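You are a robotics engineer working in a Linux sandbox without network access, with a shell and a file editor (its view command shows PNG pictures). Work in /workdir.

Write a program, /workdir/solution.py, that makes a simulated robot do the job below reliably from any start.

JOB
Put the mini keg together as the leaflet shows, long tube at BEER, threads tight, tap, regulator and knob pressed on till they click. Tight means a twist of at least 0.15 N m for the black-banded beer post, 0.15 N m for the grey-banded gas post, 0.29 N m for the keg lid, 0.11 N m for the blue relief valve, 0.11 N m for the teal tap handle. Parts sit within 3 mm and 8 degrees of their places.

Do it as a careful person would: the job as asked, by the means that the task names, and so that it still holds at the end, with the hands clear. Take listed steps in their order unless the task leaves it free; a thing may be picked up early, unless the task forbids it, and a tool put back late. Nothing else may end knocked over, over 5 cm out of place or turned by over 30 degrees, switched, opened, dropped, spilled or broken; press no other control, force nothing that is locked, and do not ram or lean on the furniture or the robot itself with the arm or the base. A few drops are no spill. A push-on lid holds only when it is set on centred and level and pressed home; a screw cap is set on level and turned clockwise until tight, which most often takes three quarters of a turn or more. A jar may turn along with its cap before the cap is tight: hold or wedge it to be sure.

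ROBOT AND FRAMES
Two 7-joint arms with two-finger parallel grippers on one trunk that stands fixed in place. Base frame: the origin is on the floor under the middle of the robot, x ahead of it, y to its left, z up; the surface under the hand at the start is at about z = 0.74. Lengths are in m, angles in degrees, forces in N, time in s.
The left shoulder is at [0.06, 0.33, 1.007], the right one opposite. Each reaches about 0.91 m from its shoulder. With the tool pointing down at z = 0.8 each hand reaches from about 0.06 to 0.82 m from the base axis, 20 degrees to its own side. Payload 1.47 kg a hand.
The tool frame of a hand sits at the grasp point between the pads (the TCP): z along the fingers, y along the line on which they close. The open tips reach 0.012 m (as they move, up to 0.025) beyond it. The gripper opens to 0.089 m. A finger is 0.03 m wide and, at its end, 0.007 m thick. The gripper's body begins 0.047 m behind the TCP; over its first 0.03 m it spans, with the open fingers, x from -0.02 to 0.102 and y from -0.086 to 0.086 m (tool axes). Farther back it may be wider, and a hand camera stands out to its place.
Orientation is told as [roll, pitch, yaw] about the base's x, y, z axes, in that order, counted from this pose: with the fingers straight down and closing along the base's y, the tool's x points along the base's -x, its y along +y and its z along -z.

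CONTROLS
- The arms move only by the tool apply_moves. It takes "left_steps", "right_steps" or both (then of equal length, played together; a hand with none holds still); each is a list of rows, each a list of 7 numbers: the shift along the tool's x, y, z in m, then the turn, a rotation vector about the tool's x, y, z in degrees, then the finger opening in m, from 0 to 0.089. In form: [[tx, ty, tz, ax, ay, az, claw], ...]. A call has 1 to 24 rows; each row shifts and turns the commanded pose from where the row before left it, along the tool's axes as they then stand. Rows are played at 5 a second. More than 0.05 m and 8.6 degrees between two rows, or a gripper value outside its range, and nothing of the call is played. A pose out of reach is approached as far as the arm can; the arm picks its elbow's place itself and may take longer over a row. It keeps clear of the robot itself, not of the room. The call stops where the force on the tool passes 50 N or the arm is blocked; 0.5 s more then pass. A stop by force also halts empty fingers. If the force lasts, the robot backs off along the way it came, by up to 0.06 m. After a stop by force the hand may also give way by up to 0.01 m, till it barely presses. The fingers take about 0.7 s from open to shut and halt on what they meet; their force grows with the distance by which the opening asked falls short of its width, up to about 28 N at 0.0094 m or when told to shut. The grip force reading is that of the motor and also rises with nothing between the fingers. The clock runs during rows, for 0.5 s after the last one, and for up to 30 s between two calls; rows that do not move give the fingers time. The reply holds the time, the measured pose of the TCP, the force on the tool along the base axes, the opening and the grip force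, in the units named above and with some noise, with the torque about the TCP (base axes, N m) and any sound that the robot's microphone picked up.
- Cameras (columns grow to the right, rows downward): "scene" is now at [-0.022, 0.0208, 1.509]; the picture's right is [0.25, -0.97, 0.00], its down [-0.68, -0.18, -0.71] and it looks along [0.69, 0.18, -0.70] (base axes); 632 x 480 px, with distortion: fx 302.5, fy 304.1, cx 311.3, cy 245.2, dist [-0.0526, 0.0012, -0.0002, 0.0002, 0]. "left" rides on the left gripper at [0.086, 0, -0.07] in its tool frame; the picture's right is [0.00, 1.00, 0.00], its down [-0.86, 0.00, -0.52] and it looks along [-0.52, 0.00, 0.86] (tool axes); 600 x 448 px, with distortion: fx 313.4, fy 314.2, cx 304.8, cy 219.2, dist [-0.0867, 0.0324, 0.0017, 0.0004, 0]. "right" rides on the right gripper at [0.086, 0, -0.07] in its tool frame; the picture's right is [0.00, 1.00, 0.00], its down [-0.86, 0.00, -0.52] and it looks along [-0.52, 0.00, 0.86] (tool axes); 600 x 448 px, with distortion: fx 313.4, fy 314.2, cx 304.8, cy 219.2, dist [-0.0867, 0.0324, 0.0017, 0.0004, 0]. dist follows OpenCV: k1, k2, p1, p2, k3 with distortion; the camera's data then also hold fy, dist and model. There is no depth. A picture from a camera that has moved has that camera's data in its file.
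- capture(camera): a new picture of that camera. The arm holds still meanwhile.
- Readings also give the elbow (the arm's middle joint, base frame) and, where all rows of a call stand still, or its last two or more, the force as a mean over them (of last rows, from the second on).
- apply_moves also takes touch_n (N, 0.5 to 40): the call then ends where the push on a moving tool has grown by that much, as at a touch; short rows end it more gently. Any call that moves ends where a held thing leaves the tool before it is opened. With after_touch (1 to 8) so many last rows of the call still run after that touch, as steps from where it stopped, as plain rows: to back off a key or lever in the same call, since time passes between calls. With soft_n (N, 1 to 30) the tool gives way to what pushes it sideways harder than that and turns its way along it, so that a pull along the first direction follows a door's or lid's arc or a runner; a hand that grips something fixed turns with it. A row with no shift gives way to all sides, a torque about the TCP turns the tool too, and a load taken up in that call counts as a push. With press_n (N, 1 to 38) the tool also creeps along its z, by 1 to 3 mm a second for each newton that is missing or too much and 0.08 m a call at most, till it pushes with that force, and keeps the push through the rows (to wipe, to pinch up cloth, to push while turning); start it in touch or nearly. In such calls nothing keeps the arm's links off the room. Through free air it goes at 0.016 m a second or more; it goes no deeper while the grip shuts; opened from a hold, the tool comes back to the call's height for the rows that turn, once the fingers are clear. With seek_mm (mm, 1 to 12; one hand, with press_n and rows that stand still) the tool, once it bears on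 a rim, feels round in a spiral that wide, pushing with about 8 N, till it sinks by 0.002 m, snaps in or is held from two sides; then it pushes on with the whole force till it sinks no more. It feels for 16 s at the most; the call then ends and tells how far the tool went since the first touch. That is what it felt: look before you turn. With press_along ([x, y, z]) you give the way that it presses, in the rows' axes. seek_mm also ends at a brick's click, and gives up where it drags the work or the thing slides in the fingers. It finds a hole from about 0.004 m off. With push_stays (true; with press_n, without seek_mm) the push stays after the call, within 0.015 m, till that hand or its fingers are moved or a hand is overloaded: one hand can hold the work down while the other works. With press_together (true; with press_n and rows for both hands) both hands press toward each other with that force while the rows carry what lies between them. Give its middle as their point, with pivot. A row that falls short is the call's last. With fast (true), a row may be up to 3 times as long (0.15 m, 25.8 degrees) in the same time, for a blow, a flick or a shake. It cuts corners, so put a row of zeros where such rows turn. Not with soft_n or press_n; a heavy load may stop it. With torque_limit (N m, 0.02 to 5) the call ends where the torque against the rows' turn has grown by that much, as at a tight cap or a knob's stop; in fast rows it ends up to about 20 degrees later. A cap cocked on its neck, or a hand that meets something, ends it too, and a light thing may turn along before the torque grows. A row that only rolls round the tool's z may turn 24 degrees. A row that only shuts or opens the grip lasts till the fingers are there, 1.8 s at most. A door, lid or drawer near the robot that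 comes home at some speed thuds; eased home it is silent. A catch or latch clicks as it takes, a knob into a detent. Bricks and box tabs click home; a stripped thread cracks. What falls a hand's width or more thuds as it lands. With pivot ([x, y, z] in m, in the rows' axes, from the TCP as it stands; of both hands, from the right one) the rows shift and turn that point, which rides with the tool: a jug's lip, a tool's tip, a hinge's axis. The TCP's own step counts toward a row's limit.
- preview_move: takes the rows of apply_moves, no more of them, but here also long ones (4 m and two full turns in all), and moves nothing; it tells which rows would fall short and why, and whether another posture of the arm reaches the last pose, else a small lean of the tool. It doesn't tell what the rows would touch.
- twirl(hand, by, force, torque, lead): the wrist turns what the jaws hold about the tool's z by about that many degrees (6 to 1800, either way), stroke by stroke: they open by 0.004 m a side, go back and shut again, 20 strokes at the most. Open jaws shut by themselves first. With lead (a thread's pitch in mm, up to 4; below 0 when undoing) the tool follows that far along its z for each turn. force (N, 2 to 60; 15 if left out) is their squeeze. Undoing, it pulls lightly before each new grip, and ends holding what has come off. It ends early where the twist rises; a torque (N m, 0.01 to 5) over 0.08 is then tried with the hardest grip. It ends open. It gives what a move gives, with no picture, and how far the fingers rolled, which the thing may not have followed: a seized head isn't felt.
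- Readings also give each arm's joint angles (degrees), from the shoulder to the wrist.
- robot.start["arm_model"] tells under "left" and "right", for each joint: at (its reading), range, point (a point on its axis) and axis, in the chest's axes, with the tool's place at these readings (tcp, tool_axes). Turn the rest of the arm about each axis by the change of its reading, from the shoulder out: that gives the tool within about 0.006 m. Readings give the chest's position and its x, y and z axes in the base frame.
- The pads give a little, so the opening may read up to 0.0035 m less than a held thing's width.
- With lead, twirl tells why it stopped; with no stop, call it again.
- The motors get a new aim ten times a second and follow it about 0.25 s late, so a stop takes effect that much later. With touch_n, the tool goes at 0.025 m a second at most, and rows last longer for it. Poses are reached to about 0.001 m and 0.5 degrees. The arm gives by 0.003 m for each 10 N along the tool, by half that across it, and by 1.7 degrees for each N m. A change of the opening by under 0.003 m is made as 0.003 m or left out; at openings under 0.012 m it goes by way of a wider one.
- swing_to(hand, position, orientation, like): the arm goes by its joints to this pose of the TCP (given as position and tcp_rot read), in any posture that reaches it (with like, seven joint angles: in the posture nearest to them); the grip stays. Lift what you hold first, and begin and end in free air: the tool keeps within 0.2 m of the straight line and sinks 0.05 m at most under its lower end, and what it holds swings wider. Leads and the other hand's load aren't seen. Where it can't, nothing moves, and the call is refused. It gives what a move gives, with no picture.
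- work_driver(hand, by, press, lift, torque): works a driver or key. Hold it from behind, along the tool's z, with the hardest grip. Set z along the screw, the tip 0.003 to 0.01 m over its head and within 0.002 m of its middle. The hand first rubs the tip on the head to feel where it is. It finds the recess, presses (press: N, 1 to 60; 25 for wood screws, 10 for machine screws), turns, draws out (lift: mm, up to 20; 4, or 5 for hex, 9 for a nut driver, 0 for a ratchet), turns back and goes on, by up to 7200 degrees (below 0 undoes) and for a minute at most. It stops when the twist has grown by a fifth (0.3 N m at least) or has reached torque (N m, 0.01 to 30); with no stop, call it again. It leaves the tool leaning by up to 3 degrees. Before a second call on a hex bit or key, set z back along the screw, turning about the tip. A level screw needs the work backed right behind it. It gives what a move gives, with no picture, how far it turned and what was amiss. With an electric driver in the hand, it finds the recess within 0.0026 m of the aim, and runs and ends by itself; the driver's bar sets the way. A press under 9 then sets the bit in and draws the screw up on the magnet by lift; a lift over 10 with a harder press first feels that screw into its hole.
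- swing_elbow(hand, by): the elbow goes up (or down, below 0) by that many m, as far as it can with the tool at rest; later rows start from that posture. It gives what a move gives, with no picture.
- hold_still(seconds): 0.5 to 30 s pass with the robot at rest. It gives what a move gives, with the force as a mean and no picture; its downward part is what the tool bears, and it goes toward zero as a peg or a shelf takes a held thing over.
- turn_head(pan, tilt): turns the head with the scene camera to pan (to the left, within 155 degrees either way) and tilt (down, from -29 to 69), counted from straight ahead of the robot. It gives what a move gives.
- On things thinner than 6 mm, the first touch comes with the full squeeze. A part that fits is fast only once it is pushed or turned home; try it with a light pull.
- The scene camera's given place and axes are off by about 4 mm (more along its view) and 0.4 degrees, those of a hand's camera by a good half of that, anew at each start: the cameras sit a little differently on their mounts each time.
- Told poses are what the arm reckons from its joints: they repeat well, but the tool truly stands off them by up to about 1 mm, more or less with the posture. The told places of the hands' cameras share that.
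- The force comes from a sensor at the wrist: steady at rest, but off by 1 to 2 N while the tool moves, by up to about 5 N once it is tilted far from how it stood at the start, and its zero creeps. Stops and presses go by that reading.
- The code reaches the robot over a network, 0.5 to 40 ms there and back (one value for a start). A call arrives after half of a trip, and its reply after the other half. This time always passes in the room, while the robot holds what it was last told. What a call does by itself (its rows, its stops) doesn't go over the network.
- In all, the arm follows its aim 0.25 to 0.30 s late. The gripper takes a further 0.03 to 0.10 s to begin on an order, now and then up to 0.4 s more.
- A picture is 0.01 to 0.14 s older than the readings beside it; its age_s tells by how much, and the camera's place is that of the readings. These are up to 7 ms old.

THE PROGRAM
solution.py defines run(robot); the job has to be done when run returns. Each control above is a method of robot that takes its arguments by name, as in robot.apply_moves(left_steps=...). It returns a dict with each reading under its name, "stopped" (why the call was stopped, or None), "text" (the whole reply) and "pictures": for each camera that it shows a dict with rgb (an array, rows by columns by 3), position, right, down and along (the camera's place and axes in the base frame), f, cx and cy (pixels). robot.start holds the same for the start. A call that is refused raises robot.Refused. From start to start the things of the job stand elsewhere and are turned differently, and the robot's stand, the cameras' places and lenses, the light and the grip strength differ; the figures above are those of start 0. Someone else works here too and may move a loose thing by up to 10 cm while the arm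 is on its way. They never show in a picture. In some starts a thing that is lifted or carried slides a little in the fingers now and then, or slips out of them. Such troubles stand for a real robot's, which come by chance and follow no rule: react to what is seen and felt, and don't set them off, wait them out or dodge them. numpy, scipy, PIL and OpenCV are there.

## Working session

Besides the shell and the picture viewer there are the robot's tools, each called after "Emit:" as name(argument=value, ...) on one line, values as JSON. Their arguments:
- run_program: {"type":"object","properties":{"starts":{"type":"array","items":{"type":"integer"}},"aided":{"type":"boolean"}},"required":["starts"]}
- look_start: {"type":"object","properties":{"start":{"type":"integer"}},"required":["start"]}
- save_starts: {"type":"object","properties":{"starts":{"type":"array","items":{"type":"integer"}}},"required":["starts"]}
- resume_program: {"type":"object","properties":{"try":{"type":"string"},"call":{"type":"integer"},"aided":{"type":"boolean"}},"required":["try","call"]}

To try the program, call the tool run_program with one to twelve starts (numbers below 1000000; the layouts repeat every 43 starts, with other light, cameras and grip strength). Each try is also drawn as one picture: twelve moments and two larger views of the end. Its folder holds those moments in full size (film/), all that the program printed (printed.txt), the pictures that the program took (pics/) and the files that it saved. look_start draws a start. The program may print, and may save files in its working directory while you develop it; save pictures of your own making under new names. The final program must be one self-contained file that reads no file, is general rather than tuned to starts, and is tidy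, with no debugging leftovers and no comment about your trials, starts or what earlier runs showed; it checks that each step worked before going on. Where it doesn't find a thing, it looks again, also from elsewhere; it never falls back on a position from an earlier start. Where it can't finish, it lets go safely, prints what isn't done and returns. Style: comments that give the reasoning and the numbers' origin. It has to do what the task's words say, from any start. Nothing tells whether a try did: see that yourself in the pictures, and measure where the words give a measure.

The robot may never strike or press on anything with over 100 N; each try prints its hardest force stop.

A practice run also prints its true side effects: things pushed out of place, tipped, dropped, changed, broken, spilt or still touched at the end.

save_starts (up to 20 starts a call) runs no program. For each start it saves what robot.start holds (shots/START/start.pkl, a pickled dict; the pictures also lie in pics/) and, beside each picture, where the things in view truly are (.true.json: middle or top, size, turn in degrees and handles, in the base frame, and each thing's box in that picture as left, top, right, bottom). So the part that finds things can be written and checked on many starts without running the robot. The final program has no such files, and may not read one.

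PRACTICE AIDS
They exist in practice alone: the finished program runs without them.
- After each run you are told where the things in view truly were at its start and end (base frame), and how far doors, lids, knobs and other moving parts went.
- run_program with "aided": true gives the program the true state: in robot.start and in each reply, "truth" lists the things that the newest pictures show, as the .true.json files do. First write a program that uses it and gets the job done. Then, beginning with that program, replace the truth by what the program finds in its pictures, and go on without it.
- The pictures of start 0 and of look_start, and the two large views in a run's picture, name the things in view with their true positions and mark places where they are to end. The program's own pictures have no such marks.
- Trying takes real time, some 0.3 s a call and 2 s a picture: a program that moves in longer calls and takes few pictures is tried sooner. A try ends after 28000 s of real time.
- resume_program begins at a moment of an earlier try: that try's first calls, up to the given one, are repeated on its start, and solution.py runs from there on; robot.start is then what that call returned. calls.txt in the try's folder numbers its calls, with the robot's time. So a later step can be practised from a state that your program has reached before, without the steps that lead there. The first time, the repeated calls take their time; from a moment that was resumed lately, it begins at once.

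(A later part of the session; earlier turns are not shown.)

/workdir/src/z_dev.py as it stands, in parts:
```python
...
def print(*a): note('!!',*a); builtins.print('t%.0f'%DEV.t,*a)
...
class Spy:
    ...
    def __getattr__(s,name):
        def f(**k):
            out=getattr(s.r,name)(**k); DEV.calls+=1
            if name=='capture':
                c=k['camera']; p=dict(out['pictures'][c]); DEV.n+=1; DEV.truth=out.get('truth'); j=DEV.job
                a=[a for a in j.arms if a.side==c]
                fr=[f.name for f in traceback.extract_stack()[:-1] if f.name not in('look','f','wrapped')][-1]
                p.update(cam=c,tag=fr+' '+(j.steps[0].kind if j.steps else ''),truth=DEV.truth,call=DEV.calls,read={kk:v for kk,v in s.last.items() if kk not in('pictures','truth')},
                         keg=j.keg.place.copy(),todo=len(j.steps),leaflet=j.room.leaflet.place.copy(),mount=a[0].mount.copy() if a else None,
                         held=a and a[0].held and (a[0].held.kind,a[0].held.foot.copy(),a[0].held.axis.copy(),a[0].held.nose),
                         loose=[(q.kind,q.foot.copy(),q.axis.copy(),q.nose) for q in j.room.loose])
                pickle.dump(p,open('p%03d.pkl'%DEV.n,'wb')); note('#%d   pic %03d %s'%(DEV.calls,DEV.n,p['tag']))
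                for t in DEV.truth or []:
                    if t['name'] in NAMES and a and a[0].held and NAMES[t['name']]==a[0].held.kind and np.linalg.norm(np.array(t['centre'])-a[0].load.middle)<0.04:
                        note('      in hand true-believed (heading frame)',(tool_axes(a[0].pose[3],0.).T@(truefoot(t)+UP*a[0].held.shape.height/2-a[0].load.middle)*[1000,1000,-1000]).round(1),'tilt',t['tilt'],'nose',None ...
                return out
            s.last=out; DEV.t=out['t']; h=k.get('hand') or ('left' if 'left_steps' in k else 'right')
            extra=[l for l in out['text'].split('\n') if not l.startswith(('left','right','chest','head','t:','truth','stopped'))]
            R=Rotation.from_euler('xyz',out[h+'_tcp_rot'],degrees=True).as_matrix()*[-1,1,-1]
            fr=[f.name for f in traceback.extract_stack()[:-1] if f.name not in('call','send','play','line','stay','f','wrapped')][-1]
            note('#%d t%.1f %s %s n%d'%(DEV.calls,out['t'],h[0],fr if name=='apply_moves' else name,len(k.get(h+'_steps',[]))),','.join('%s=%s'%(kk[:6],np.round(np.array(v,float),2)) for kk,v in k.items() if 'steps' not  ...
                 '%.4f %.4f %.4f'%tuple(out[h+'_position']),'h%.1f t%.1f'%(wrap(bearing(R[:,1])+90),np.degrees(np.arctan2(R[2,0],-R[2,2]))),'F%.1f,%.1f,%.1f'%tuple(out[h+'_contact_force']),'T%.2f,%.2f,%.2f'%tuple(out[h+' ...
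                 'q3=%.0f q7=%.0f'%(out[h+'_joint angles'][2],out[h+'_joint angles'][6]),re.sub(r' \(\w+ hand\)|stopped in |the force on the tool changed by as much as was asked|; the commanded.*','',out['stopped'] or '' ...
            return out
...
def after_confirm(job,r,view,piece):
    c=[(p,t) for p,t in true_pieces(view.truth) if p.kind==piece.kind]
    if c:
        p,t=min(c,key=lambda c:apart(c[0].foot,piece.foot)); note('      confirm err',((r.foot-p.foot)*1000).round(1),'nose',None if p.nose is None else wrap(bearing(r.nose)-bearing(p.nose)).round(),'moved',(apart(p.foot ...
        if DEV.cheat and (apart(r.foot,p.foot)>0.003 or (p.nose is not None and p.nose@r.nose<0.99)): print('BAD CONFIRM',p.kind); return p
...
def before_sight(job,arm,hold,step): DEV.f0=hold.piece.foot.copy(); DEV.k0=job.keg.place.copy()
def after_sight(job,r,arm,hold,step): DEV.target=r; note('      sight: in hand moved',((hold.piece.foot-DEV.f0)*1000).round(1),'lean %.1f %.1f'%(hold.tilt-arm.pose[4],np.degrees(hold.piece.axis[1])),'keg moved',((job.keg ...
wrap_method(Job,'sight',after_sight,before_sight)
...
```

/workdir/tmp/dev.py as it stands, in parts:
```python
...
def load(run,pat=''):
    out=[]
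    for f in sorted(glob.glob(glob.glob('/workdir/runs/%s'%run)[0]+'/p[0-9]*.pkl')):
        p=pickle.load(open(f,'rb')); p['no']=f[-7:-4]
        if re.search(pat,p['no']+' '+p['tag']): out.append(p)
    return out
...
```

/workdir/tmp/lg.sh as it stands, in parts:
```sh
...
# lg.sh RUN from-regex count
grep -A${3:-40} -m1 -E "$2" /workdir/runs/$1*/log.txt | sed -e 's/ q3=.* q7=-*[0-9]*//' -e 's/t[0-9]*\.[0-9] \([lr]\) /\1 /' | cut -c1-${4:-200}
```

Emit:
run_program(starts=[2,5,6,9,11,21,26,27], aided=true)

```text
start 2: the program ran to its end; ended at 523 s after 334 calls; force stops 0; side effects: none; picture: runs/024_start2/film.png
truly, at the start (base frame, m): long dip tube middle [0.696, 0.306, 0.82], turned -101.0 degrees; poppet middle [0.678, 0.212, 0.772], turned -101.0 degrees; short dip tube middle [0.667, 0.102, 0.759], turned -91.0 degrees; poppet middle [0.669, 0.165, 0.772], turned -101.0 degrees; lid gasket middle [0.562, 0.207, 0.743], turned -52.0 degrees; black-banded beer post middle [0.814, 0.259, 0.76], turned 111.0 degrees; black beer tap middle [0.754, -0.206, 0.772], turned 123.0 degrees; grey-banded gas post middle [0.554, 0.106, 0.76], turned 50.0 degrees; grey gas regulator middle [0.711, -0.399, 0.772], turned -54.0 degrees; keg lid middle [0.621, -0.209, 0.749], turned -111.0 degrees; blue relief valve middle [0.48, 0.003, 0.75], turned 71.0 degrees; teal tap handle middle [0.457, -0.095, 0.767], turned -50.0 degrees; yellow pressure knob middle [0.527, -0.414, 0.747], turned 106.0 degrees; mini keg middle [0.65, -0.05, 0.843], turned -90.0 degrees; valve rest middle [0.62, -0.32, 0.745], turned -90.0 degrees; tube stand middle [0.683, 0.235, 0.754], turned -101.0 degrees
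truly, at the end (base frame, m): poppet middle [0.633, 0.089, 0.921], turned -55.0 degrees; lid gasket middle [0.642, 0.022, 0.903], turned -108.0 degrees; black-banded beer post middle [0.651, -0.045, 0.924], turned -105.0 degrees; black beer tap middle [0.754, -0.206, 0.772], turned 123.0 degrees; grey-banded gas post middle [0.633, 0.09, 0.92], turned 76.0 degrees; grey gas regulator middle [0.627, 0.014, 0.957], turned -85.0 degrees; keg lid middle [0.642, 0.023, 0.916], turned 147.0 degrees; blue relief valve middle [0.48, 0.003, 0.75], turned 71.0 degrees; teal tap handle middle [0.457, -0.095, 0.767], turned -50.0 degrees; yellow pressure knob middle [0.527, -0.414, 0.747], turned 106.0 degrees; blue hose plug middle [0.461, 0.549, 0.748], turned 0.0 degrees; knurled bonnet middle [0.51, -0.65, 0.75], turned 90.0 degrees; worn washer middle [0.51, -0.55, 0.744], turned -90.0 degrees; blue hose plug middle [0.529, 0.549, 0.748], turned 0.0 degrees; blue gas hose middle [0.495, 0.459, 0.744]; red hose plug middle [0.576, 0.549, 0.748], turned 0.0 degrees
t231 beer post: the beer post slipped out
t252 SKIP beer post
t270 NOT HOME gasket [-2.1 -1.7 -3. ]
t459 lid: it does not get tight
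t481 SKIP lid
t481 SKIP valve
t481 SKIP tap
t498 regulator: the keg is no longer where it was
t520 SKIP regulator
t520 SKIP handle
t520 SKIP knob
real 818 cpu 16

start 5: the program ran to its end; ended at 877 s after 567 calls; force stops 0; side effects: none; picture: runs/024_start5/film.png
truly, at the start (base frame, m): long dip tube middle [0.633, 0.296, 0.82], turned -91.0 degrees; poppet middle [0.631, 0.2, 0.772], turned -91.0 degrees; short dip tube middle [0.782, 0.148, 0.759], turned -72.0 degrees; poppet middle [0.631, 0.152, 0.772], turned -91.0 degrees; lid gasket middle [0.382, 0.082, 0.743], turned 19.0 degrees; black-banded beer post middle [0.45, 0.269, 0.76], turned 0.0 degrees; black beer tap middle [0.573, -0.216, 0.772], turned -36.0 degrees; grey-banded gas post middle [0.538, 0.143, 0.76], turned -162.0 degrees; grey gas regulator middle [0.593, -0.403, 0.772], turned -170.0 degrees; keg lid middle [0.442, -0.256, 0.749], turned 92.0 degrees; blue relief valve middle [0.418, -0.15, 0.75], turned -47.0 degrees; teal tap handle middle [0.346, -0.142, 0.767], turned -172.0 degrees; yellow pressure knob middle [0.415, -0.385, 0.747], turned 43.0 degrees; valve rest middle [0.52, -0.32, 0.745], turned -90.0 degrees; mini keg middle [0.55, -0.05, 0.843], turned -90.0 degrees; worn washer middle [0.41, -0.55, 0.744], turned -90.0 degrees
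truly, at the end (base frame, m): poppet middle [0.581, 0.012, 0.921], turned -107.0 degrees; lid gasket middle [0.523, -0.026, 0.903], turned -69.0 degrees; black-banded beer post middle [0.551, -0.121, 0.92], turned -2.0 degrees; black beer tap middle [0.439, -0.062, 0.75], turned 42.0 degrees; grey-banded gas post middle [0.581, 0.012, 0.92], turned -167.0 degrees; grey gas regulator middle [0.538, 0.017, 0.932], turned -78.0 degrees; keg lid middle [0.566, -0.054, 0.915], turned 100.0 degrees; blue relief valve middle [0.566, -0.054, 0.929], turned -54.0 degrees; teal tap handle middle [0.346, -0.142, 0.767], turned -172.0 degrees; yellow pressure knob middle [0.415, -0.385, 0.747], turned 43.0 degrees; blue hose plug middle [0.361, 0.549, 0.748], turned 0.0 degrees; knurled bonnet middle [0.41, -0.65, 0.75], turned 90.0 degrees; worn washer middle [0.41, -0.55, 0.744], turned -90.0 degrees; blue hose plug middle [0.429, 0.549, 0.748], turned 0.0 degrees; red hose plug middle [0.476, 0.549, 0.748], turned 0.0 degrees; blue gas hose middle [0.395, 0.459, 0.744]
t182 BAD CONFIRM gas post
t462 BAD CONFIRM gasket
t474 NOT HOME gasket [ 0.1  2.7 -3. ]
t478 BAD CONFIRM lid
t804 BAD CONFIRM tap
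t813 tap: the keg is no longer where it was
t836 LYING tap [0.439, -0.062, 0.75] 99 42.0
t836 SKIP tap
t842 BAD CONFIRM regulator
t852 regulator: the keg is no longer where it was
t874 SKIP regulator
t874 SKIP handle
t874 SKIP knob
real 1308 cpu 21

start 6: the program ran to its end; ended at 704 s after 445 calls; force stops 0; side effects: none; picture: runs/024_start6/film.png
truly, at the start (base frame, m): long dip tube middle [0.539, 0.307, 0.82], turned -87.0 degrees; poppet middle [0.544, 0.211, 0.772], turned -87.0 degrees; short dip tube middle [0.692, 0.247, 0.759], turned 64.0 degrees; poppet middle [0.546, 0.163, 0.772], turned -87.0 degrees; lid gasket middle [0.623, 0.404, 0.743], turned -72.0 degrees; black-banded beer post middle [0.431, 0.2, 0.76], turned -57.0 degrees; black beer tap middle [0.465, -0.156, 0.772], turned 144.0 degrees; grey-banded gas post middle [0.469, 0.346, 0.76], turned -79.0 degrees; grey gas regulator middle [0.575, -0.29, 0.772], turned 1.0 degrees; keg lid middle [0.658, -0.21, 0.749], turned 1.0 degrees; blue relief valve middle [0.556, -0.166, 0.75], turned 55.0 degrees; teal tap handle middle [0.737, -0.248, 0.767], turned -173.0 degrees; yellow pressure knob middle [0.381, -0.235, 0.747], turned 34.0 degrees; tube stand middle [0.542, 0.235, 0.754], turned -87.0 degrees; mini keg middle [0.55, 0.0, 0.843], turned -90.0 degrees; valve rest middle [0.52, -0.27, 0.745], turned -90.0 degrees
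truly, at the end (base frame, m): poppet middle [0.572, 0.077, 0.921], turned -119.0 degrees; lid gasket middle [0.548, 0.013, 0.903], turned -90.0 degrees; black-banded beer post middle [0.524, -0.051, 0.92], turned -80.0 degrees; black beer tap middle [0.622, -0.157, 0.75], turned -111.0 degrees; grey-banded gas post middle [0.572, 0.076, 0.92], turned -18.0 degrees; grey gas regulator middle [0.642, -0.349, 0.754], turned -66.0 degrees; keg lid middle [0.548, 0.013, 0.915], turned -129.0 degrees; blue relief valve middle [0.548, 0.013, 0.929], turned 153.0 degrees; teal tap handle middle [0.737, -0.248, 0.767], turned -173.0 degrees; yellow pressure knob middle [0.381, -0.235, 0.747], turned 34.0 degrees; blue hose plug middle [0.361, 0.598, 0.748], turned 0.0 degrees; knurled bonnet middle [0.41, -0.6, 0.75], turned 90.0 degrees; blue hose plug middle [0.429, 0.598, 0.748], turned 0.0 degrees; blue gas hose middle [0.395, 0.509, 0.744]; worn washer middle [0.41, -0.5, 0.744], turned -90.0 degrees; red hose plug middle [0.476, 0.598, 0.748], turned 0.0 degrees
t647 tap: the keg is no longer where it was
t669 LYING tap [0.622, -0.157, 0.75] 99 -111.0
t669 SKIP tap
t679 regulator: the regulator slipped out
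t701 LYING regulator [0.642, -0.349, 0.754] 93 -66.0
t701 SKIP regulator
t701 SKIP handle
t701 SKIP knob
real 1020 cpu 19

start 9: the program ran to its end; ended at 796 s after 543 calls; force stops 0; side effects: none; picture: runs/024_start9/film.png
truly, at the start (base frame, m): long dip tube middle [0.726, 0.241, 0.82], turned -87.0 degrees; poppet middle [0.731, 0.145, 0.772], turned -87.0 degrees; short dip tube middle [0.696, 0.124, 0.759], turned 158.0 degrees; poppet middle [0.733, 0.097, 0.772], turned -87.0 degrees; lid gasket middle [0.604, 0.139, 0.743], turned 144.0 degrees; black-banded beer post middle [0.53, 0.067, 0.76], turned -15.0 degrees; black beer tap middle [0.686, -0.255, 0.772], turned -85.0 degrees; grey-banded gas post middle [0.515, -0.075, 0.76], turned -161.0 degrees; grey gas regulator middle [0.772, -0.374, 0.772], turned 5.0 degrees; keg lid middle [0.573, -0.285, 0.749], turned 93.0 degrees; blue relief valve middle [0.777, 0.03, 0.75], turned -13.0 degrees; teal tap handle middle [0.507, -0.402, 0.767], turned -61.0 degrees; yellow pressure knob middle [0.564, -0.412, 0.747], turned 88.0 degrees; blue hose plug middle [0.461, 0.499, 0.748], turned 0.0 degrees; blue hose plug middle [0.529, 0.499, 0.748], turned 0.0 degrees; blue gas hose middle [0.495, 0.409, 0.744]
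truly, at the end (base frame, m): long dip tube middle [0.688, -0.099, 0.909], turned 161.0 degrees; poppet middle [0.655, -0.033, 0.921], turned -83.0 degrees; lid gasket middle [0.643, -0.072, 0.913], turned 84.0 degrees; black-banded beer post middle [0.647, -0.169, 0.92], turned -3.0 degrees; black beer tap middle [0.578, -0.134, 0.913], turned -109.0 degrees; grey-banded gas post middle [0.655, -0.033, 0.92], turned -108.0 degrees; grey gas regulator middle [0.609, 0.017, 0.754], turned 154.0 degrees; keg lid middle [0.656, -0.105, 0.927], turned 97.0 degrees; blue relief valve middle [0.777, 0.03, 0.75], turned -13.0 degrees; teal tap handle middle [0.507, -0.402, 0.767], turned -61.0 degrees; yellow pressure knob middle [0.564, -0.412, 0.747], turned 88.0 degrees; blue hose plug middle [0.461, 0.499, 0.748], turned 0.0 degrees; worn washer middle [0.51, -0.6, 0.744], turned -90.0 degrees; knurled bonnet middle [0.51, -0.7, 0.75], turned 90.0 degrees; blue hose plug middle [0.529, 0.499, 0.748], turned 0.0 degrees; blue gas hose middle [0.495, 0.409, 0.744]
t62 long tube: the keg is no longer where it was
t83 SKIP long tube
t125 NOT HOME poppet [-0.1 -0.8 -5. ]
t187 BAD CONFIRM gas post
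t229 BAD CONFIRM beer post
t475 BAD CONFIRM gasket
t489 NOT HOME gasket [-3.8  3.1 -4. ]
t499 lid: the lid slipped out
t530 BAD CONFIRM lid
t693 lid: it would not go on
t716 SKIP lid
t716 SKIP valve
t731 tap: the keg is no longer where it was
t753 SKIP tap
t761 BAD CONFIRM regulator
t770 regulator: the keg is no longer where it was
t792 LYING regulator [0.609, 0.017, 0.754] 93 154.0
t792 SKIP regulator
t792 SKIP handle
t792 SKIP knob
real 1192 cpu 20

start 11: the program ran to its end; ended at 379 s after 265 calls; force stops 0; side effects: none; picture: runs/024_start11/film.png
truly, at the start (base frame, m): long dip tube middle [0.734, 0.426, 0.82], turned -92.0 degrees; poppet middle [0.73, 0.33, 0.772], turned -92.0 degrees; short dip tube middle [0.691, 0.23, 0.759], turned -124.0 degrees; poppet middle [0.728, 0.282, 0.772], turned -92.0 degrees; lid gasket middle [0.473, 0.409, 0.743], turned -120.0 degrees; black-banded beer post middle [0.582, 0.335, 0.76], turned -144.0 degrees; black beer tap middle [0.722, -0.08, 0.772], turned 71.0 degrees; grey-banded gas post middle [0.548, 0.254, 0.76], turned -123.0 degrees; grey gas regulator middle [0.791, -0.17, 0.772], turned 1.0 degrees; keg lid middle [0.872, -0.211, 0.749], turned -14.0 degrees; blue relief valve middle [0.446, 0.046, 0.75], turned 141.0 degrees; teal tap handle middle [0.472, -0.132, 0.767], turned -146.0 degrees; yellow pressure knob middle [0.473, -0.255, 0.747], turned 136.0 degrees; mini keg middle [0.65, 0.1, 0.843], turned -90.0 degrees
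truly, at the end (base frame, m): long dip tube middle [0.642, 0.122, 0.844], turned -92.0 degrees; poppet middle [0.614, 0.163, 0.906], turned 175.0 degrees; poppet middle [0.628, 0.257, 0.921], turned -116.0 degrees; lid gasket middle [0.473, 0.409, 0.743], turned -120.0 degrees; black-banded beer post middle [0.582, 0.335, 0.76], turned -144.0 degrees; black beer tap middle [0.722, -0.08, 0.772], turned 71.0 degrees; grey-banded gas post middle [0.628, 0.257, 0.923], turned -53.0 degrees; grey gas regulator middle [0.791, -0.17, 0.772], turned 1.0 degrees; keg lid middle [0.872, -0.211, 0.749], turned -14.0 degrees; blue relief valve middle [0.446, 0.046, 0.75], turned 141.0 degrees; teal tap handle middle [0.472, -0.132, 0.767], turned -146.0 degrees; yellow pressure knob middle [0.473, -0.255, 0.747], turned 136.0 degrees; mini keg middle [0.635, 0.19, 0.843], turned -84.0 degrees; valve rest middle [0.62, -0.17, 0.745], turned -90.0 degrees; blue gas hose middle [0.495, 0.609, 0.744]; blue hose plug middle [0.461, 0.698, 0.748], turned 0.0 degrees
t174 gas post: the gas post slipped out
t210 gas post: the gas post slipped out
t244 gas post: the gas post slipped out
t281 gas post: the gas post slipped out
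t318 gas post: the gas post slipped out
t355 gas post: the gas post slipped out
t379 Not finished (too many tries); left to do: gas post, beer post, gasket, lid, valve, tap, regulator, handle, knob
real 477 cpu 18

start 21: the program ran to its end; ended at 308 s after 214 calls; force stops 0; side effects: none; picture: runs/024_start21/film.png
truly, at the start (base frame, m): long dip tube middle [0.577, 0.458, 0.82], turned -81.0 degrees; poppet middle [0.591, 0.363, 0.772], turned -81.0 degrees; short dip tube middle [0.524, 0.248, 0.759], turned -36.0 degrees; poppet middle [0.598, 0.315, 0.772], turned -81.0 degrees; lid gasket middle [0.464, 0.35, 0.743], turned -2.0 degrees; black-banded beer post middle [0.646, 0.235, 0.76], turned 158.0 degrees; black beer tap middle [0.59, -0.07, 0.772], turned -36.0 degrees; grey gas regulator middle [0.613, -0.228, 0.772], turned -156.0 degrees; keg lid middle [0.427, -0.078, 0.749], turned 91.0 degrees; blue relief valve middle [0.507, -0.066, 0.75], turned 149.0 degrees; teal tap handle middle [0.359, 0.079, 0.767], turned -80.0 degrees; yellow pressure knob middle [0.427, -0.22, 0.747], turned -2.0 degrees; valve rest middle [0.52, -0.17, 0.745], turned -90.0 degrees; mini keg middle [0.55, 0.1, 0.843], turned -90.0 degrees; leaflet middle [0.863, 0.103, 0.973], turned -90.0 degrees; new washer middle [0.51, -0.4, 0.756], turned -90.0 degrees
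truly, at the end (base frame, m): long dip tube middle [0.551, 0.032, 0.844], turned -74.0 degrees; poppet middle [0.551, 0.032, 0.921], turned -83.0 degrees; short dip tube middle [0.551, 0.168, 0.897], turned -138.0 degrees; poppet middle [0.551, 0.168, 0.921], turned -81.0 degrees; lid gasket middle [0.464, 0.35, 0.743], turned -2.0 degrees; black-banded beer post middle [0.646, 0.235, 0.76], turned 158.0 degrees; black beer tap middle [0.59, -0.07, 0.772], turned -36.0 degrees; grey gas regulator middle [0.613, -0.228, 0.772], turned -156.0 degrees; keg lid middle [0.427, -0.078, 0.749], turned 91.0 degrees; blue relief valve middle [0.507, -0.066, 0.75], turned 149.0 degrees; teal tap handle middle [0.359, 0.079, 0.767], turned -80.0 degrees; yellow pressure knob middle [0.427, -0.22, 0.747], turned -2.0 degrees; mini keg middle [0.55, 0.1, 0.843], turned -90.0 degrees; knurled bonnet middle [0.41, -0.5, 0.75], turned 90.0 degrees; tube stand middle [0.588, 0.387, 0.754], turned -81.0 degrees; worn washer middle [0.41, -0.4, 0.744], turned -90.0 degrees
t137 gas post: no grip reaches the gas post
t164 gas post: no grip reaches the gas post
t192 gas post: no grip reaches the gas post
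t219 gas post: no grip reaches the gas post
t248 gas post: no grip reaches the gas post
t277 gas post: no grip reaches the gas post
t308 Not finished (too many tries); left to do: gas post, beer post, gasket, lid, valve, tap, regulator, handle, knob
real 402 cpu 48

start 26: the program ran to its end; ended at 801 s after 562 calls; force stops 0; side effects: none; picture: runs/024_start26/film.png
truly, at the start (base frame, m): long dip tube middle [0.651, 0.32, 0.82], turned -89.0 degrees; poppet middle [0.653, 0.224, 0.772], turned -89.0 degrees; short dip tube middle [0.733, 0.294, 0.759], turned 166.0 degrees; poppet middle [0.654, 0.176, 0.772], turned -89.0 degrees; lid gasket middle [0.54, 0.238, 0.743], turned 159.0 degrees; black-banded beer post middle [0.528, -0.157, 0.76], turned -54.0 degrees; black beer tap middle [0.773, -0.154, 0.772], turned 78.0 degrees; grey-banded gas post middle [0.508, 0.094, 0.76], turned 35.0 degrees; grey gas regulator middle [0.691, -0.173, 0.772], turned 141.0 degrees; keg lid middle [0.791, -0.363, 0.749], turned 4.0 degrees; blue relief valve middle [0.68, -0.301, 0.75], turned 96.0 degrees; teal tap handle middle [0.58, -0.196, 0.767], turned -159.0 degrees; yellow pressure knob middle [0.505, -0.378, 0.747], turned 83.0 degrees; valve rest middle [0.62, -0.27, 0.745], turned -90.0 degrees; mini keg middle [0.65, 0.0, 0.843], turned -90.0 degrees; worn washer middle [0.51, -0.5, 0.744], turned -90.0 degrees
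truly, at the end (base frame, m): poppet middle [0.672, 0.086, 0.921], turned -113.0 degrees; lid gasket middle [0.642, 0.025, 0.903], turned 133.0 degrees; black-banded beer post middle [0.612, -0.036, 0.92], turned -84.0 degrees; black beer tap middle [0.628, -0.032, 0.934], turned -1.0 degrees; grey-banded gas post middle [0.672, 0.086, 0.92], turned -6.0 degrees; grey gas regulator middle [0.628, 0.07, 0.932], turned -90.0 degrees; keg lid middle [0.642, 0.025, 0.915], turned -23.0 degrees; blue relief valve middle [0.642, 0.025, 0.929], turned 73.0 degrees; teal tap handle middle [0.58, -0.196, 0.767], turned -159.0 degrees; yellow pressure knob middle [0.505, -0.378, 0.747], turned 83.0 degrees; blue hose plug middle [0.461, 0.599, 0.748], turned 0.0 degrees; knurled bonnet middle [0.51, -0.6, 0.75], turned 90.0 degrees; blue gas hose middle [0.495, 0.509, 0.744]; blue hose plug middle [0.529, 0.599, 0.748], turned 0.0 degrees; worn washer middle [0.51, -0.5, 0.744], turned -90.0 degrees; red hose plug middle [0.576, 0.599, 0.748], turned 0.0 degrees
t298 BAD CONFIRM beer post
t435 lid: the lid slipped out
t734 tap: the keg is no longer where it was
t755 SKIP tap
t775 regulator: the keg is no longer where it was
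t798 SKIP regulator
t798 SKIP handle
t798 SKIP knob
real 1116 cpu 24

start 27: the program ran to its end; ended at 974 s after 779 calls; force stops 0; side effects: none; picture: runs/024_start27/film.png
truly, at the start (base frame, m): long dip tube middle [0.582, 0.31, 0.82], turned -88.0 degrees; poppet middle [0.585, 0.214, 0.772], turned -88.0 degrees; short dip tube middle [0.719, 0.205, 0.759], turned -73.0 degrees; poppet middle [0.586, 0.166, 0.772], turned -88.0 degrees; lid gasket middle [0.469, 0.26, 0.743], turned 32.0 degrees; black-banded beer post middle [0.385, 0.122, 0.76], turned 69.0 degrees; black beer tap middle [0.711, -0.184, 0.772], turned 108.0 degrees; grey-banded gas post middle [0.648, 0.423, 0.76], turned -173.0 degrees; grey gas regulator middle [0.778, -0.274, 0.772], turned -174.0 degrees; keg lid middle [0.554, -0.159, 0.749], turned -8.0 degrees; blue relief valve middle [0.49, -0.196, 0.75], turned 119.0 degrees; yellow pressure knob middle [0.476, -0.334, 0.747], turned -157.0 degrees; mini keg middle [0.55, 0.0, 0.843], turned -90.0 degrees; tube stand middle [0.584, 0.238, 0.754], turned -88.0 degrees; valve rest middle [0.52, -0.27, 0.745], turned -90.0 degrees
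truly, at the end (base frame, m): poppet middle [0.563, 0.071, 0.921], turned -73.0 degrees; lid gasket middle [0.547, 0.006, 0.903], turned 26.0 degrees; black-banded beer post middle [0.531, -0.061, 0.92], turned 53.0 degrees; grey-banded gas post middle [0.563, 0.071, 0.92], turned 176.0 degrees; grey gas regulator middle [0.532, 0.073, 0.914], turned 153.0 degrees; keg lid middle [0.547, 0.005, 0.915], turned -52.0 degrees; blue relief valve middle [0.479, -0.047, 0.911], turned 129.0 degrees; yellow pressure knob middle [0.476, -0.334, 0.747], turned -157.0 degrees; blue hose plug middle [0.361, 0.599, 0.748], turned 0.0 degrees; knurled bonnet middle [0.41, -0.6, 0.75], turned 90.0 degrees; blue hose plug middle [0.429, 0.599, 0.748], turned 0.0 degrees; blue gas hose middle [0.395, 0.509, 0.744]; worn washer middle [0.41, -0.5, 0.744], turned -90.0 degrees; red hose plug middle [0.476, 0.599, 0.748], turned 0.0 degrees; new washer middle [0.51, -0.5, 0.756], turned -90.0 degrees; red gas hose middle [0.51, 0.509, 0.744]
t560 NOT HOME gasket [ 1.6 -1.2 -5. ]
t870 valve: the keg is no longer where it was
t891 LYING valve [0.479, -0.047, 0.911] 94 129.0
t891 SKIP valve
t911 tap: the keg is no longer where it was
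t933 LYING tap [0.71, -0.058, 0.75] 99 -73.0
t933 SKIP tap
t940 BAD CONFIRM regulator
t949 regulator: the keg is no longer where it was
t971 SKIP regulator
t971 SKIP handle
t971 SKIP knob
real 1420 cpu 20
```

```bash
cd /workdir; cat > tmp/kegline.py <<'E'
exec(open('/workdir/tmp/dev.py').read())
for run in sys.argv[1:]:
    last=None; out=[]
    for p in load(run):
        for t in p['truth'] or []:
            if t['name']=='mini keg':
                k=np.array([t['centre'][0]*1000,t['centre'][1]*1000,t['yaw']+90])
                if last is not None and (abs(k-last).max()>1.5): out.append('%s %s:%s'%(p['no'],p['tag'],(k-last).astype(int).tolist()))
                last=k
    print(run,' | '.join(out))
E
python3 tmp/kegline.py 024_start2 024_start5 024_start6 024_start9 024_start11 024_start26 024_start27; grep -hE 'TIGHT|CAUGHT' runs/024_start{5,6,26}/log.txt | tr -s ' ' | tr '\n' ';'
```

```text
024_start2 031 check gas post:[1, 2, 0] | 034 sweep beer post:[0, -6, 0] | 048 sweep lid:[-9, 77, 8]
024_start5 039 check beer post:[6, -1, -3] | 054 check valve:[11, -1, -10]
024_start6 045 check lid:[0, 2, -1] | 049 check valve:[-3, 12, -18]
024_start9 041 check beer post:[0, -3, -2] | 060 sight lid:[1, 2, -1]
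024_start11 031 sweep gas post:[-3, 23, 1] | 040 sweep gas post:[-1, 6, 1] | 049 sweep gas post:[-2, 9, 1] | 058 sweep gas post:[-3, 22, 0] | 067 sweep gas post:[-3, 17, 2] | 076 sweep gas post:[-3, 13, 1]
024_start26 053 check valve:[-8, 25, -25]
024_start27 031 check gas post:[-1, 5, 2] | 041 check lid:[-2, 1, -15]
 CAUGHT True; TIGHT False gas post -0.275; TIGHT False gas post -0.499; TIGHT False gas post -0.229; TIGHT False gas post -0.440; TIGHT False gas post -0.449; TIGHT False gas post -0.340; TIGHT True gas post 0.202; CAUGHT True; TIGHT False beer post -0.569; TIGHT False beer post -0.380; TIGHT True beer post 0.220; CAUGHT False; CAUGHT False; CAUGHT False; CAUGHT True; TIGHT True lid 0.383; CAUGHT False; CAUGHT True; TIGHT False valve -0.203; TIGHT True valve -0.110; CAUGHT True; TIGHT True gas post -0.292; CAUGHT True; TIGHT True beer post -0.421; CAUGHT True; TIGHT False lid -0.020; TIGHT False lid -0.024; TIGHT False lid -0.018; TIGHT False lid -0.008; TIGHT False lid -0.025; TIGHT True lid -0.325; CAUGHT True; TIGHT False valve -0.180; TIGHT False valve -0.078; TIGHT False valve -0.035; TIGHT True valve 0.171; CAUGHT True; TIGHT False gas post -0.276; TIGHT False gas post -0.372; TIGHT False gas post -0.350; TIGHT False gas post -0.240; TIGHT False gas post -0.295; TIGHT False gas post -0.182; TIGHT True gas post 0.218; CAUGHT True; TIGHT False beer post -0.237; TIGHT False beer post -0.268; TIGHT True beer post 0.291; CAUGHT True; TIGHT False lid -0.210; TIGHT True lid -0.439; CAUGHT True; TIGHT False valve -0.052; TIGHT False valve -0.252; TIGHT False valve -0.011; TIGHT False valve -0.004; TIGHT True valve 0.158;
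```

```bash
cd /workdir; grep -m1 -B22 -A3 'TIGHT' runs/024_start5/log.txt | sed -e 's/ q3=.* q7=-*[0-9]*//' | cut -c1-150; echo; grep -B9 'TIGHT True gas' runs/024_start6/log.txt | sed -e 's/ q3=.* q7=-*[0-9]*//' | cut -c1-150
```

```text
#139 t221.6 r screw n17 fast=1.0 0.5458 0.0173 0.9378 h175.2 t-0.1 F0.1,0.3,0.1  g33.7/0 
#140 t222.5 r screw n1  0.5455 0.0180 0.9380 h175.2 t-0.1 F-0.3,1.1,0.2  g24.0/16 
#141 t225.6 r stroke n13 torque=0.07,fast=1.0 0.5476 0.0142 0.9368 h-124.8 t-0.2 F0.7,2.6,0.2 T0.00,0.01,0.01 g24.0/17 
#142 t226.6 r screw n1  0.5477 0.0136 0.9368 h-124.8 t0.1 F0.4,0.3,0.2  g33.7/0 
#143 t230.5 r screw n17 fast=1.0 0.5453 0.0176 0.9369 h175.4 t-0.1 F0.1,0.3,0.2  g33.7/0 
#144 t231.4 r screw n1  0.5454 0.0180 0.9369 h175.4 t-0.1 F0.0,0.7,0.2  g24.0/17 
#145 t234.9 r stroke n13 torque=0.07,fast=1.0 0.5519 0.0141 0.9362 h-52.2 t-0.2 F-0.1,1.7,0.1 T-0.01,0.05,-0.06 g24.0/16 row 11: the torque grew by th
#146 t235.9 r tighten n1  0.5520 0.0140 0.9361 h-52.0 t-0.2 F0.1,0.5,0.2 T-0.07,0.01,0.00 g31.6/0 
#147 t236.8 r tighten n1  0.5520 0.0141 0.9362 h-52.0 t-0.2 F0.3,0.5,0.2 T-0.06,0.03,0.00 g24.0/28 
#148 t240.1 r stroke n24 torque=0.21 0.5514 0.0136 0.9360 h-62.9 t-0.2 F0.0,0.3,0.3 T-0.03,0.02,-0.09 g24.0/28 row 6: the torque grew by the amount as
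#149 t240.8 r tighten n1  0.5514 0.0136 0.9360 h-63.0 t-0.2 F0.2,0.2,0.2 T-0.06,0.02,0.16 g24.0/28 
#150 t241.6 r tighten n1  0.5514 0.0138 0.9361 h-64.0 t0.1 F-0.2,-0.3,0.6 T0.02,0.00,0.22 g24.0/28 
#151 t242.3 r tighten n1  0.5513 0.0137 0.9361 h-65.2 t0.1 F0.0,0.1,0.2 T-0.05,0.01,0.21 g24.0/28 
#152 t243.0 r tighten n1  0.5512 0.0137 0.9361 h-66.3 t0.1 F0.0,0.0,0.2 T-0.04,0.00,0.26 g24.0/28 
#153 t243.8 r tighten n1  0.5511 0.0136 0.9360 h-67.1 t0.1 F0.9,2.5,0.1 T-0.06,-0.02,0.17 g24.0/27 
#154 t244.5 r tighten n1  0.5511 0.0136 0.9360 h-68.1 t0.1 F0.9,2.9,0.1 T-0.05,0.00,0.24 g24.0/28 
#155 t245.2 r tighten n1  0.5510 0.0136 0.9360 h-68.9 t0.1 F1.0,2.9,0.2 T-0.04,0.02,0.26 g24.0/28 
#156 t245.9 r tighten n1  0.5509 0.0135 0.9360 h-69.9 t0.1 F0.9,3.0,0.1 T-0.06,0.02,0.26 g24.0/28 
#157 t246.7 r tighten n1  0.5509 0.0135 0.9360 h-70.9 t0.1 F0.7,3.0,0.1 T-0.07,0.02,0.26 g24.0/28 
#158 t247.4 r tighten n1  0.5508 0.0135 0.9361 h-71.9 t0.1 F0.6,3.0,0.3 T-0.07,0.00,0.26 g24.0/28 
#159 t248.2 r tighten n1  0.5507 0.0135 0.9361 h-72.9 t0.1 F0.7,2.8,0.3 T-0.04,0.02,0.27 g24.0/28 
#160 t248.9 r tighten n1  0.5506 0.0135 0.9361 h-73.9 t-0.0 F0.6,2.9,0.2 T-0.05,0.00,0.27 g24.0/28 
      TIGHT False gas post -0.275
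#161 t249.6 r screw n1  0.5506 0.0134 0.9361 h-74.0 t-0.0 F0.7,3.1,0.3  g24.0/17 
#162 t250.4 r stroke n3 torque=0.07,fast=1.0 0.5506 0.0127 0.9359 h-75.8 t-0.1 F-0.4,0.6,0.2 T-0.05,0.00,0.08 g24.5/19 row 2: the torque grew by the a
#163 t251.3 r tighten n1  0.5506 0.0127 0.9359 h-76.3 t-0.1 F0.2,0.4,0.1 T-0.05,0.02,-0.01 g31.6/0 

#159 t259.2 l tighten n1  0.5499 0.0700 0.9369 h-81.4 t-0.0 F-6.5,4.2,2.8 T0.13,0.16,0.24 g24.1/28 
#160 t260.0 l tighten n1  0.5500 0.0700 0.9369 h-82.4 t0.1 F-8.4,4.7,3.1 T0.15,0.19,0.25 g24.1/28 
#161 t260.7 l tighten n1  0.5502 0.0700 0.9369 h-83.4 t0.1 F-8.6,6.2,3.3 T0.13,0.21,0.25 g24.1/28 
#162 t261.5 l tighten n1  0.5504 0.0700 0.9369 h-84.3 t0.1 F-8.9,5.8,3.0 T0.18,0.10,0.27 g24.1/28 
#163 t262.2 l tighten n1  0.5513 0.0699 0.9370 h-85.2 t0.2 F-7.4,7.3,3.3 T0.12,0.29,0.25 g24.1/28 
#164 t263.0 l tighten n1  0.5515 0.0699 0.9370 h-86.3 t0.2 F-7.7,6.8,3.2 T0.19,0.15,0.29 g24.1/28 
#165 t263.7 l tighten n1  0.5517 0.0699 0.9370 h-87.1 t0.2 F-7.5,6.6,3.5 T0.22,0.14,0.28 g24.1/28 
#166 t264.5 l tighten n1  0.5518 0.0699 0.9369 h-88.2 t0.2 F-6.1,7.7,3.0 T0.17,0.16,0.29 g24.5/28 
#167 t265.2 l tighten n1  0.5518 0.0699 0.9369 h-88.9 t0.2 F-5.5,7.7,3.1 T0.17,0.22,0.28 g24.5/28 
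      TIGHT True gas post -0.292
```

```bash
cd /workdir; for s in 2 5 6 9 11 26 27; do echo "=== $s"; grep -E '== plan|SET|CHECK|confirm err|sight:|in hand true|CAUGHT|!!' runs/024_start$s/log.txt | sed -e 's/pick \[.*//' -e 's/in hand true-believed (heading frame)/tb/' -e 's/ nose None//' -e 's/aim err \[[^]]*\] heading frame//' -e 's/sight: in hand moved/ih/' -e 's/confirm err/cf/' -e 's/ moved 0.0//' -e 's/ site \[.*//' -e 's/keg moved/km/' -e 's/ width [0-9]*//' | tr -s ' ' | tr '\n' ';' | sed -e 's/== plan/\n/g' -e 's/\[ /[/g' -e 's/\. /\.0 /g' -e 's/ \]/]/g' -e 's/\.0\]/]/g' -e 's/; /;/g' | cut -c1-420; echo; done > tmp/o1; awk '/=== 2$/,/=== 9/' tmp/o1
```

```text
=== 2

 long tube left cost 3.5 tilt 30 ;cf [0.7 0.7 0];tb [-0.4 0.2 -0.8] tilt 0;ih [-0.6 1.0 -0.4] lean 0.2 -0.3 km [-0.4 1.5 0];SET False [-0.8 0.3] foot z 0.9121;tb [-0.3 -0.5 -0.4] tilt 0;ih [-0.5 -0.5 -0.3] lean 0.4 -0.1 km [-0.4 -1.1 0];SET True [0.4 -1.1] foot z 0.7777;CHECK long tube [-1.3 -1.3 0] tilt 1 yaw -109.0;
 short tube left cost 3.2 tilt -10 ;cf [1.4 0.0 0];tb [-0.7 -1.1 -0.5] tilt 2;ih [-1.6 0.0 0.3] lean 0.0 -0.1 km [1.1 0.4 0];SET True [1.5 0.5] foot z 0.8812;CHECK short tube [-1.1 -0.7 0] tilt 0 yaw -73.0;
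 poppet left cost 5.0 tilt 15 ;cf [-0.7 0.0 0];tb [0.4 0.4 -0.6] tilt 0;ih [1.0 0.0 0.3] lean 0.0 0.0 km [0.0 -0.8 0];SET True [0.2 0.2] foot z 0.9091;CHECK poppet [-0.4 0.1 0] tilt 0 yaw -101.0;
 poppet left cost 4.3 tilt 5 ;cf [0.0 0.0 0.];tb [0.2 0.3 -0.6] tilt 0;ih [0.0 0.0 0.] lean 0.0 0.3 km [0.7 -1.1 0];SET True [2.2 -1.6] foot z 0.9089;CHECK poppet [-2.8 -0.8 0] tilt 0 yaw -100.0;
 gas post left cost 1.5 tilt 0 ;cf [0.7 -0.7 0];tb [-0.2 0.2 0.2] tilt 1;ih [-2.5 0.0 -0] lean 0.1 -0.0 km [-0.4 -1.9 0];SET True [-1.2 1] foot z 0.9044;CAUGHT True;CHECK gas post [-1.4 4.1 0] tilt 0 yaw 68.0;
 beer post left cost 3.4 tilt 25 ;cf [0.0 0.0 0.];tb [-0.8 -0.4 0.1] tilt 1;ih [-1.0 0.0 -0.5] lean 0.0 -0.1 km [0.0 4.5 0];SET True [0.3 -1] foot z 0.9044;CAUGHT False;!! beer post: the beer post slipped out;!! SKIP beer post;
 gasket right cost 3.2 tilt 0 ;cf [2.8 0.0 0];tb [-1.0 -0.4 0.5] tilt 0;ih [1.7 0.0 -0] lean -0.0 0.0 km [1.5 -5.7 0];SET True [0.1 -0.2] foot z 0.9158;CHECK gasket [-2.1 -1.7 -3] tilt 17 yaw -119.0;!! NOT HOME gasket [-2.1 -1.7 -3];
 lid right cost 2.2 tilt -10 ;cf [1.4 -0.7 0];tb [-0.2 -0.1 0] tilt 0;ih [-0.5 0.0 0.1] lean -0.0 0.1 km [-0.7 -0.8 0];SET True [0.8 -0.6] foot z 0.9120;CAUGHT True;cf [1.7 1.2 0.3];!! lid: it does not get tight;!! SKIP lid;!! SKIP valve;!! SKIP tap;
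 regulator right cost 1.7 tilt 10 ;cf [2.1 -1.4 0] nose -4.0;tb [-1.0 -0.4 0.1] tilt 0 nose 3.0;!! regulator: the keg is no longer where it was;!! SKIP regulator;!! SKIP handle;!! SKIP knob;

=== 5

 long tube left cost 2.1 tilt 15 ;cf [0.0 -1.4 0];tb [-1.0 -0.4 0.1] tilt 0;ih [-0.3 0.8 -0.1] lean 0.0 -0.3 km [0.8 1.1 0];SET False [-0.4 0.8] foot z 0.9118;tb [-0.1 -1.2 0.1] tilt 0;ih [-0.1 -0.5 -0] lean 0.0 -0.1 km [0.0 0.0 0.];SET False [-0.9 0] foot z 0.9118;tb [-0.8 -0.6 0.2] tilt 0;ih [0.1 0.0 0] lean -0.1 -0.1 km [0.0 0.0 0.];SET False [-3.2 -0.3] foot z 0.9121;tb [-0.7 -0.6 -0.2] tilt 0;ih [-0.9 0.3 -0.3] 
 short tube left cost 3.8 tilt -20 ;cf [0.7 1.4 0];tb [-0.0 -0.9 -0.6] tilt 2;ih [-2.5 0.0 0.9] lean -0.0 -0.1 km [0.4 -1.1 0];SET True [2.5 1] foot z 0.8783;CHECK short tube [-1.1 0.2 0] tilt 0 yaw -135.0;
 poppet left cost 4.2 tilt 5 ;cf [0.0 -1.4 0];tb [-0.6 0.1 0.5] tilt 0;ih [0.0 0.0 0.] lean 0.0 -0.0 km [-0.8 0.0 0];SET True [-0.1 -0.5] foot z 0.9082;CHECK poppet [-0.5 -0.8 0] tilt 0 yaw -89.0;
 poppet left cost 4.0 tilt 0 ;cf [-1.4 -1.4 0];tb [0.2 0.3 -0.5] tilt 1;ih [0.0 0.0 0.] lean -0.0 0.2 km [0.7 -0.8 0];SET True [0.4 0.3] foot z 0.9090;CHECK poppet [0.0 0.0 0.] tilt 0 yaw -91.0;
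 gas post right cost 0.9 tilt 0 ;cf [0.0 -4.2 0];!! BAD CONFIRM gas post;tb [-0.2 0.3 0.2] tilt 0;ih [-4.3 0.0 0] lean 0.0 -0.1 km [0.8 -3.0 0];SET True [-1.1 2.1] foot z 0.9047;CAUGHT True;CHECK gas post [-1.8 4.0 0] tilt 0 yaw -154.0;
 beer post right cost 1.1 tilt 10 ;cf [0.7 -2.8 0];tb [1.9 0.8 -0.7] tilt 0;ih [-0.9 0.0 -0.2] lean -0.0 -0.2 km [-1.5 1.5 0];SET True [-0.3 1.2] foot z 0.9055;CAUGHT True;cf [0.5 -1.7 0.7] moved 1.0;CHECK beer post [0.5 0.5 0] tilt 0 yaw 7.0;
 gasket right cost 2.5 tilt 0 ;cf [0.0 -3.5 0];!! BAD CONFIRM gasket;tb [0.1 -0.3 -0.2] tilt 1;ih [1.9 0.0 0] lean 0.0 0.0 km [1.5 -4.2 0];SET True [-0.9 0.9] foot z 0.9157;CHECK gasket [0.1 2.7 -3] tilt 23 yaw 9.0;!! NOT HOME gasket [0.1 2.7 -3];
 lid right cost 0.4 tilt 0 ;cf [-0.7 -3.5 0];!! BAD CONFIRM lid;tb [-0.8 -0.3 0] tilt 0;ih [-2.7 0.0 0] lean -0.0 -0.3 km [0.0 1.1 0];SET False [2.1 -0.5] foot z 0.9197;tb [1.4 -0.4 -4.1] tilt 7;ih [0.0 0.0 0.] lean 0.1 -0.3 km [4.5 1.1 0];SET True [-3.7 1.4] foot z 0.9149;CAUGHT False;tb [1.7 -0.2 -12.4] tilt 21;ih [0.0 0.0 0.] lean 0.0 -0.3 km [-0.3 0.0 0];SET True [-5.7 0.2] foot z 0.9148;CAUGHT False;tb [1.3 -0.2
 valve left cost 2.6 tilt 5 ;cf [0.0 -0.7 0];tb [-0.4 -0.4 -0] tilt 1;ih [-1.0 0.0 -0.1] lean 0.0 -0.0 km [2.3 1.9 0];SET True [-0.8 -0.5] foot z 0.9237;CAUGHT False;tb [-0.4 0.1 0.9] tilt 1;ih [-1.2 0.0 -0.1] lean -0.0 -0.0 km [-0.4 0.4 0];SET True [2.3 -0] foot z 0.9202;CAUGHT True;cf [2.0 -1.9 -1.8] moved 1.0;CHECK valve [8.0 -1.8 0] tilt 0 yaw -54.0;
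 tap right cost 3.9 tilt 40 ;cf [0.0 -4.9 0] nose -2.0;!! BAD CONFIRM tap;tb [-1.4 -1.2 -3.5] tilt 3 nose 4.0;!! tap: the keg is no longer where it was;!! LYING tap [0.439, -0.062, 0.75] 99 42.0;!! SKIP tap;
 regulator right cost 1.2 tilt 0 ;cf [0.0 -2.1 0] nose -180.0;!! BAD CONFIRM regulator;tb [-0.2 -0.8 -1.5] tilt 3 nose 9.0;!! regulator: the keg is no longer where it was;!! SKIP regulator;!! SKIP handle;!! SKIP knob;

=== 6

 long tube left cost 1.8 tilt 10 ;cf [-1.4 0.0 0];tb [0.4 0.1 0.1] tilt 1;ih [-0.5 2.0 -0.1] lean 0.1 -0.7 km [-0.4 0.0 0];SET False [-0.4 0.2] foot z 0.9114;tb [1.1 -0.8 0.8] tilt 1;ih [-0.3 -0.8 -0.1] lean 0.1 -0.4 km [0.4 0.4 0];SET False [-0.5 -0] foot z 0.9114;tb [0.9 -0.8 0.3] tilt 0;ih [-0.3 -0.3 -0.1] lean 0.1 -0.3 km [0.0 0.0 0.];SET False [-3.0 -0.4] foot z 0.9115;tb [1.6 -0.2 0.7] tilt 1;ih [-0.2 0.3 -0] l
 short tube left cost 1.5 tilt 0 ;cf [0.0 0.7 0];tb [-0.2 0.8 -0.2] tilt 1;ih [-1.2 0.0 0] lean 0.1 0.2 km [0.8 -1.1 0];SET True [0.2 -0.3] foot z 0.8817;CHECK short tube [-0.0 -0.8 0] tilt 0 yaw 42.0;
 poppet left cost 4.0 tilt 0 ;cf [-1.4 1.4 0];tb [1.4 1.2 0.3] tilt 1;ih [0.0 0.0 0.] lean 0.0 -0.1 km [-0.4 -0.4 0];SET True [4.3 -0.6] foot z 0.9086;CHECK poppet [-0.7 -0.4 0] tilt 1 yaw -80.0;
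 poppet left cost 4.0 tilt 0 ;cf [-0.7 0.0 0];tb [0.4 0.4 0.2] tilt 0;ih [0.0 0.0 0.] lean 0.0 0.1 km [0.3 0.0 0];SET True [-0.6 -0.3] foot z 0.9090;CHECK poppet [1.1 -1.4 0] tilt 0 yaw -87.0;
 gas post left cost 1.1 tilt 0 ;cf [-1.4 0.0 0];tb [0.8 0.3 -3.4] tilt 2;ih [3.0 0.0 0.] lean -0.0 0.0 km [0.0 -1.5 0];SET False [-0.1 1.8] foot z 0.9135;tb [-2.9 0.2 -3] tilt 6;ih [-2.5 0.0 -0] lean 0.1 0.0 km [-1.1 0.7 0];SET True [-0.1 -1] foot z 0.9058;CAUGHT True;CHECK gas post [3.2 0.4 0] tilt 0 yaw 2.0;
 beer post right cost 0.9 tilt 0 ;cf [-2.1 -2.1 0];tb [1.7 -0.4 -0.1] tilt 0;ih [0.0 0.0 0.] lean -0.1 0.1 km [-1.5 -0.8 0];SET True [0.2 -1.5] foot z 0.9069;CAUGHT True;CHECK beer post [0.6 0.2 0] tilt 0 yaw -61.0;
 gasket left cost 2.8 tilt 0 ;cf [-0.7 0.0 0];tb [0.6 0.6 0.8] tilt 0;ih [0.1 0.0 0] lean -0.0 0.0 km [3.4 0.3 0];SET True [-0.6 0.2] foot z 0.9173;CHECK gasket [-1.3 -0.1 0] tilt 0 yaw -70.0;
 lid right cost 0.7 tilt 0 ;cf [-0.7 0.0 0];tb [0.7 -0.3 -0.1] tilt 0;ih [-1.4 0.0 0] lean 0.0 -0.0 km [-1.5 -0.4 0];SET True [-1.5 -0.7] foot z 0.9140;CAUGHT True;CHECK lid [1.2 2.3 0] tilt 0 yaw -111.0;
 valve right cost 2.3 tilt -5 ;cf [-1.4 0.7 0];tb [0.8 -0.0 0.1] tilt 1;ih [-1.4 0.0 0.1] lean -0.0 -0.1 km [-0.7 1.9 0];SET True [0.7 -0.9] foot z 0.9220;CAUGHT True;cf [-0.7 -2.0 0.3] moved 2.0;CHECK valve [-1.1 12.4 0] tilt 0 yaw 153.0;
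 tap left cost 1.5 tilt 0 ;cf [-0.7 0.7 0] nose 2.0;tb [-1.6 1.2 0.2] tilt 0 nose -2.0;!! tap: the keg is no longer where it was;!! LYING tap [0.622, -0.157, 0.75] 99 -111.0;!! SKIP tap;
 regulator right cost 1.1 tilt 0 ;cf [-2.1 -0.7 0] nose -3.0;!! regulator: the regulator slipped out;!! LYING regulator [0.642, -0.349, 0.754] 93 -66.0;!! SKIP regulator;!! SKIP handle;!! SKIP knob;

=== 9
```

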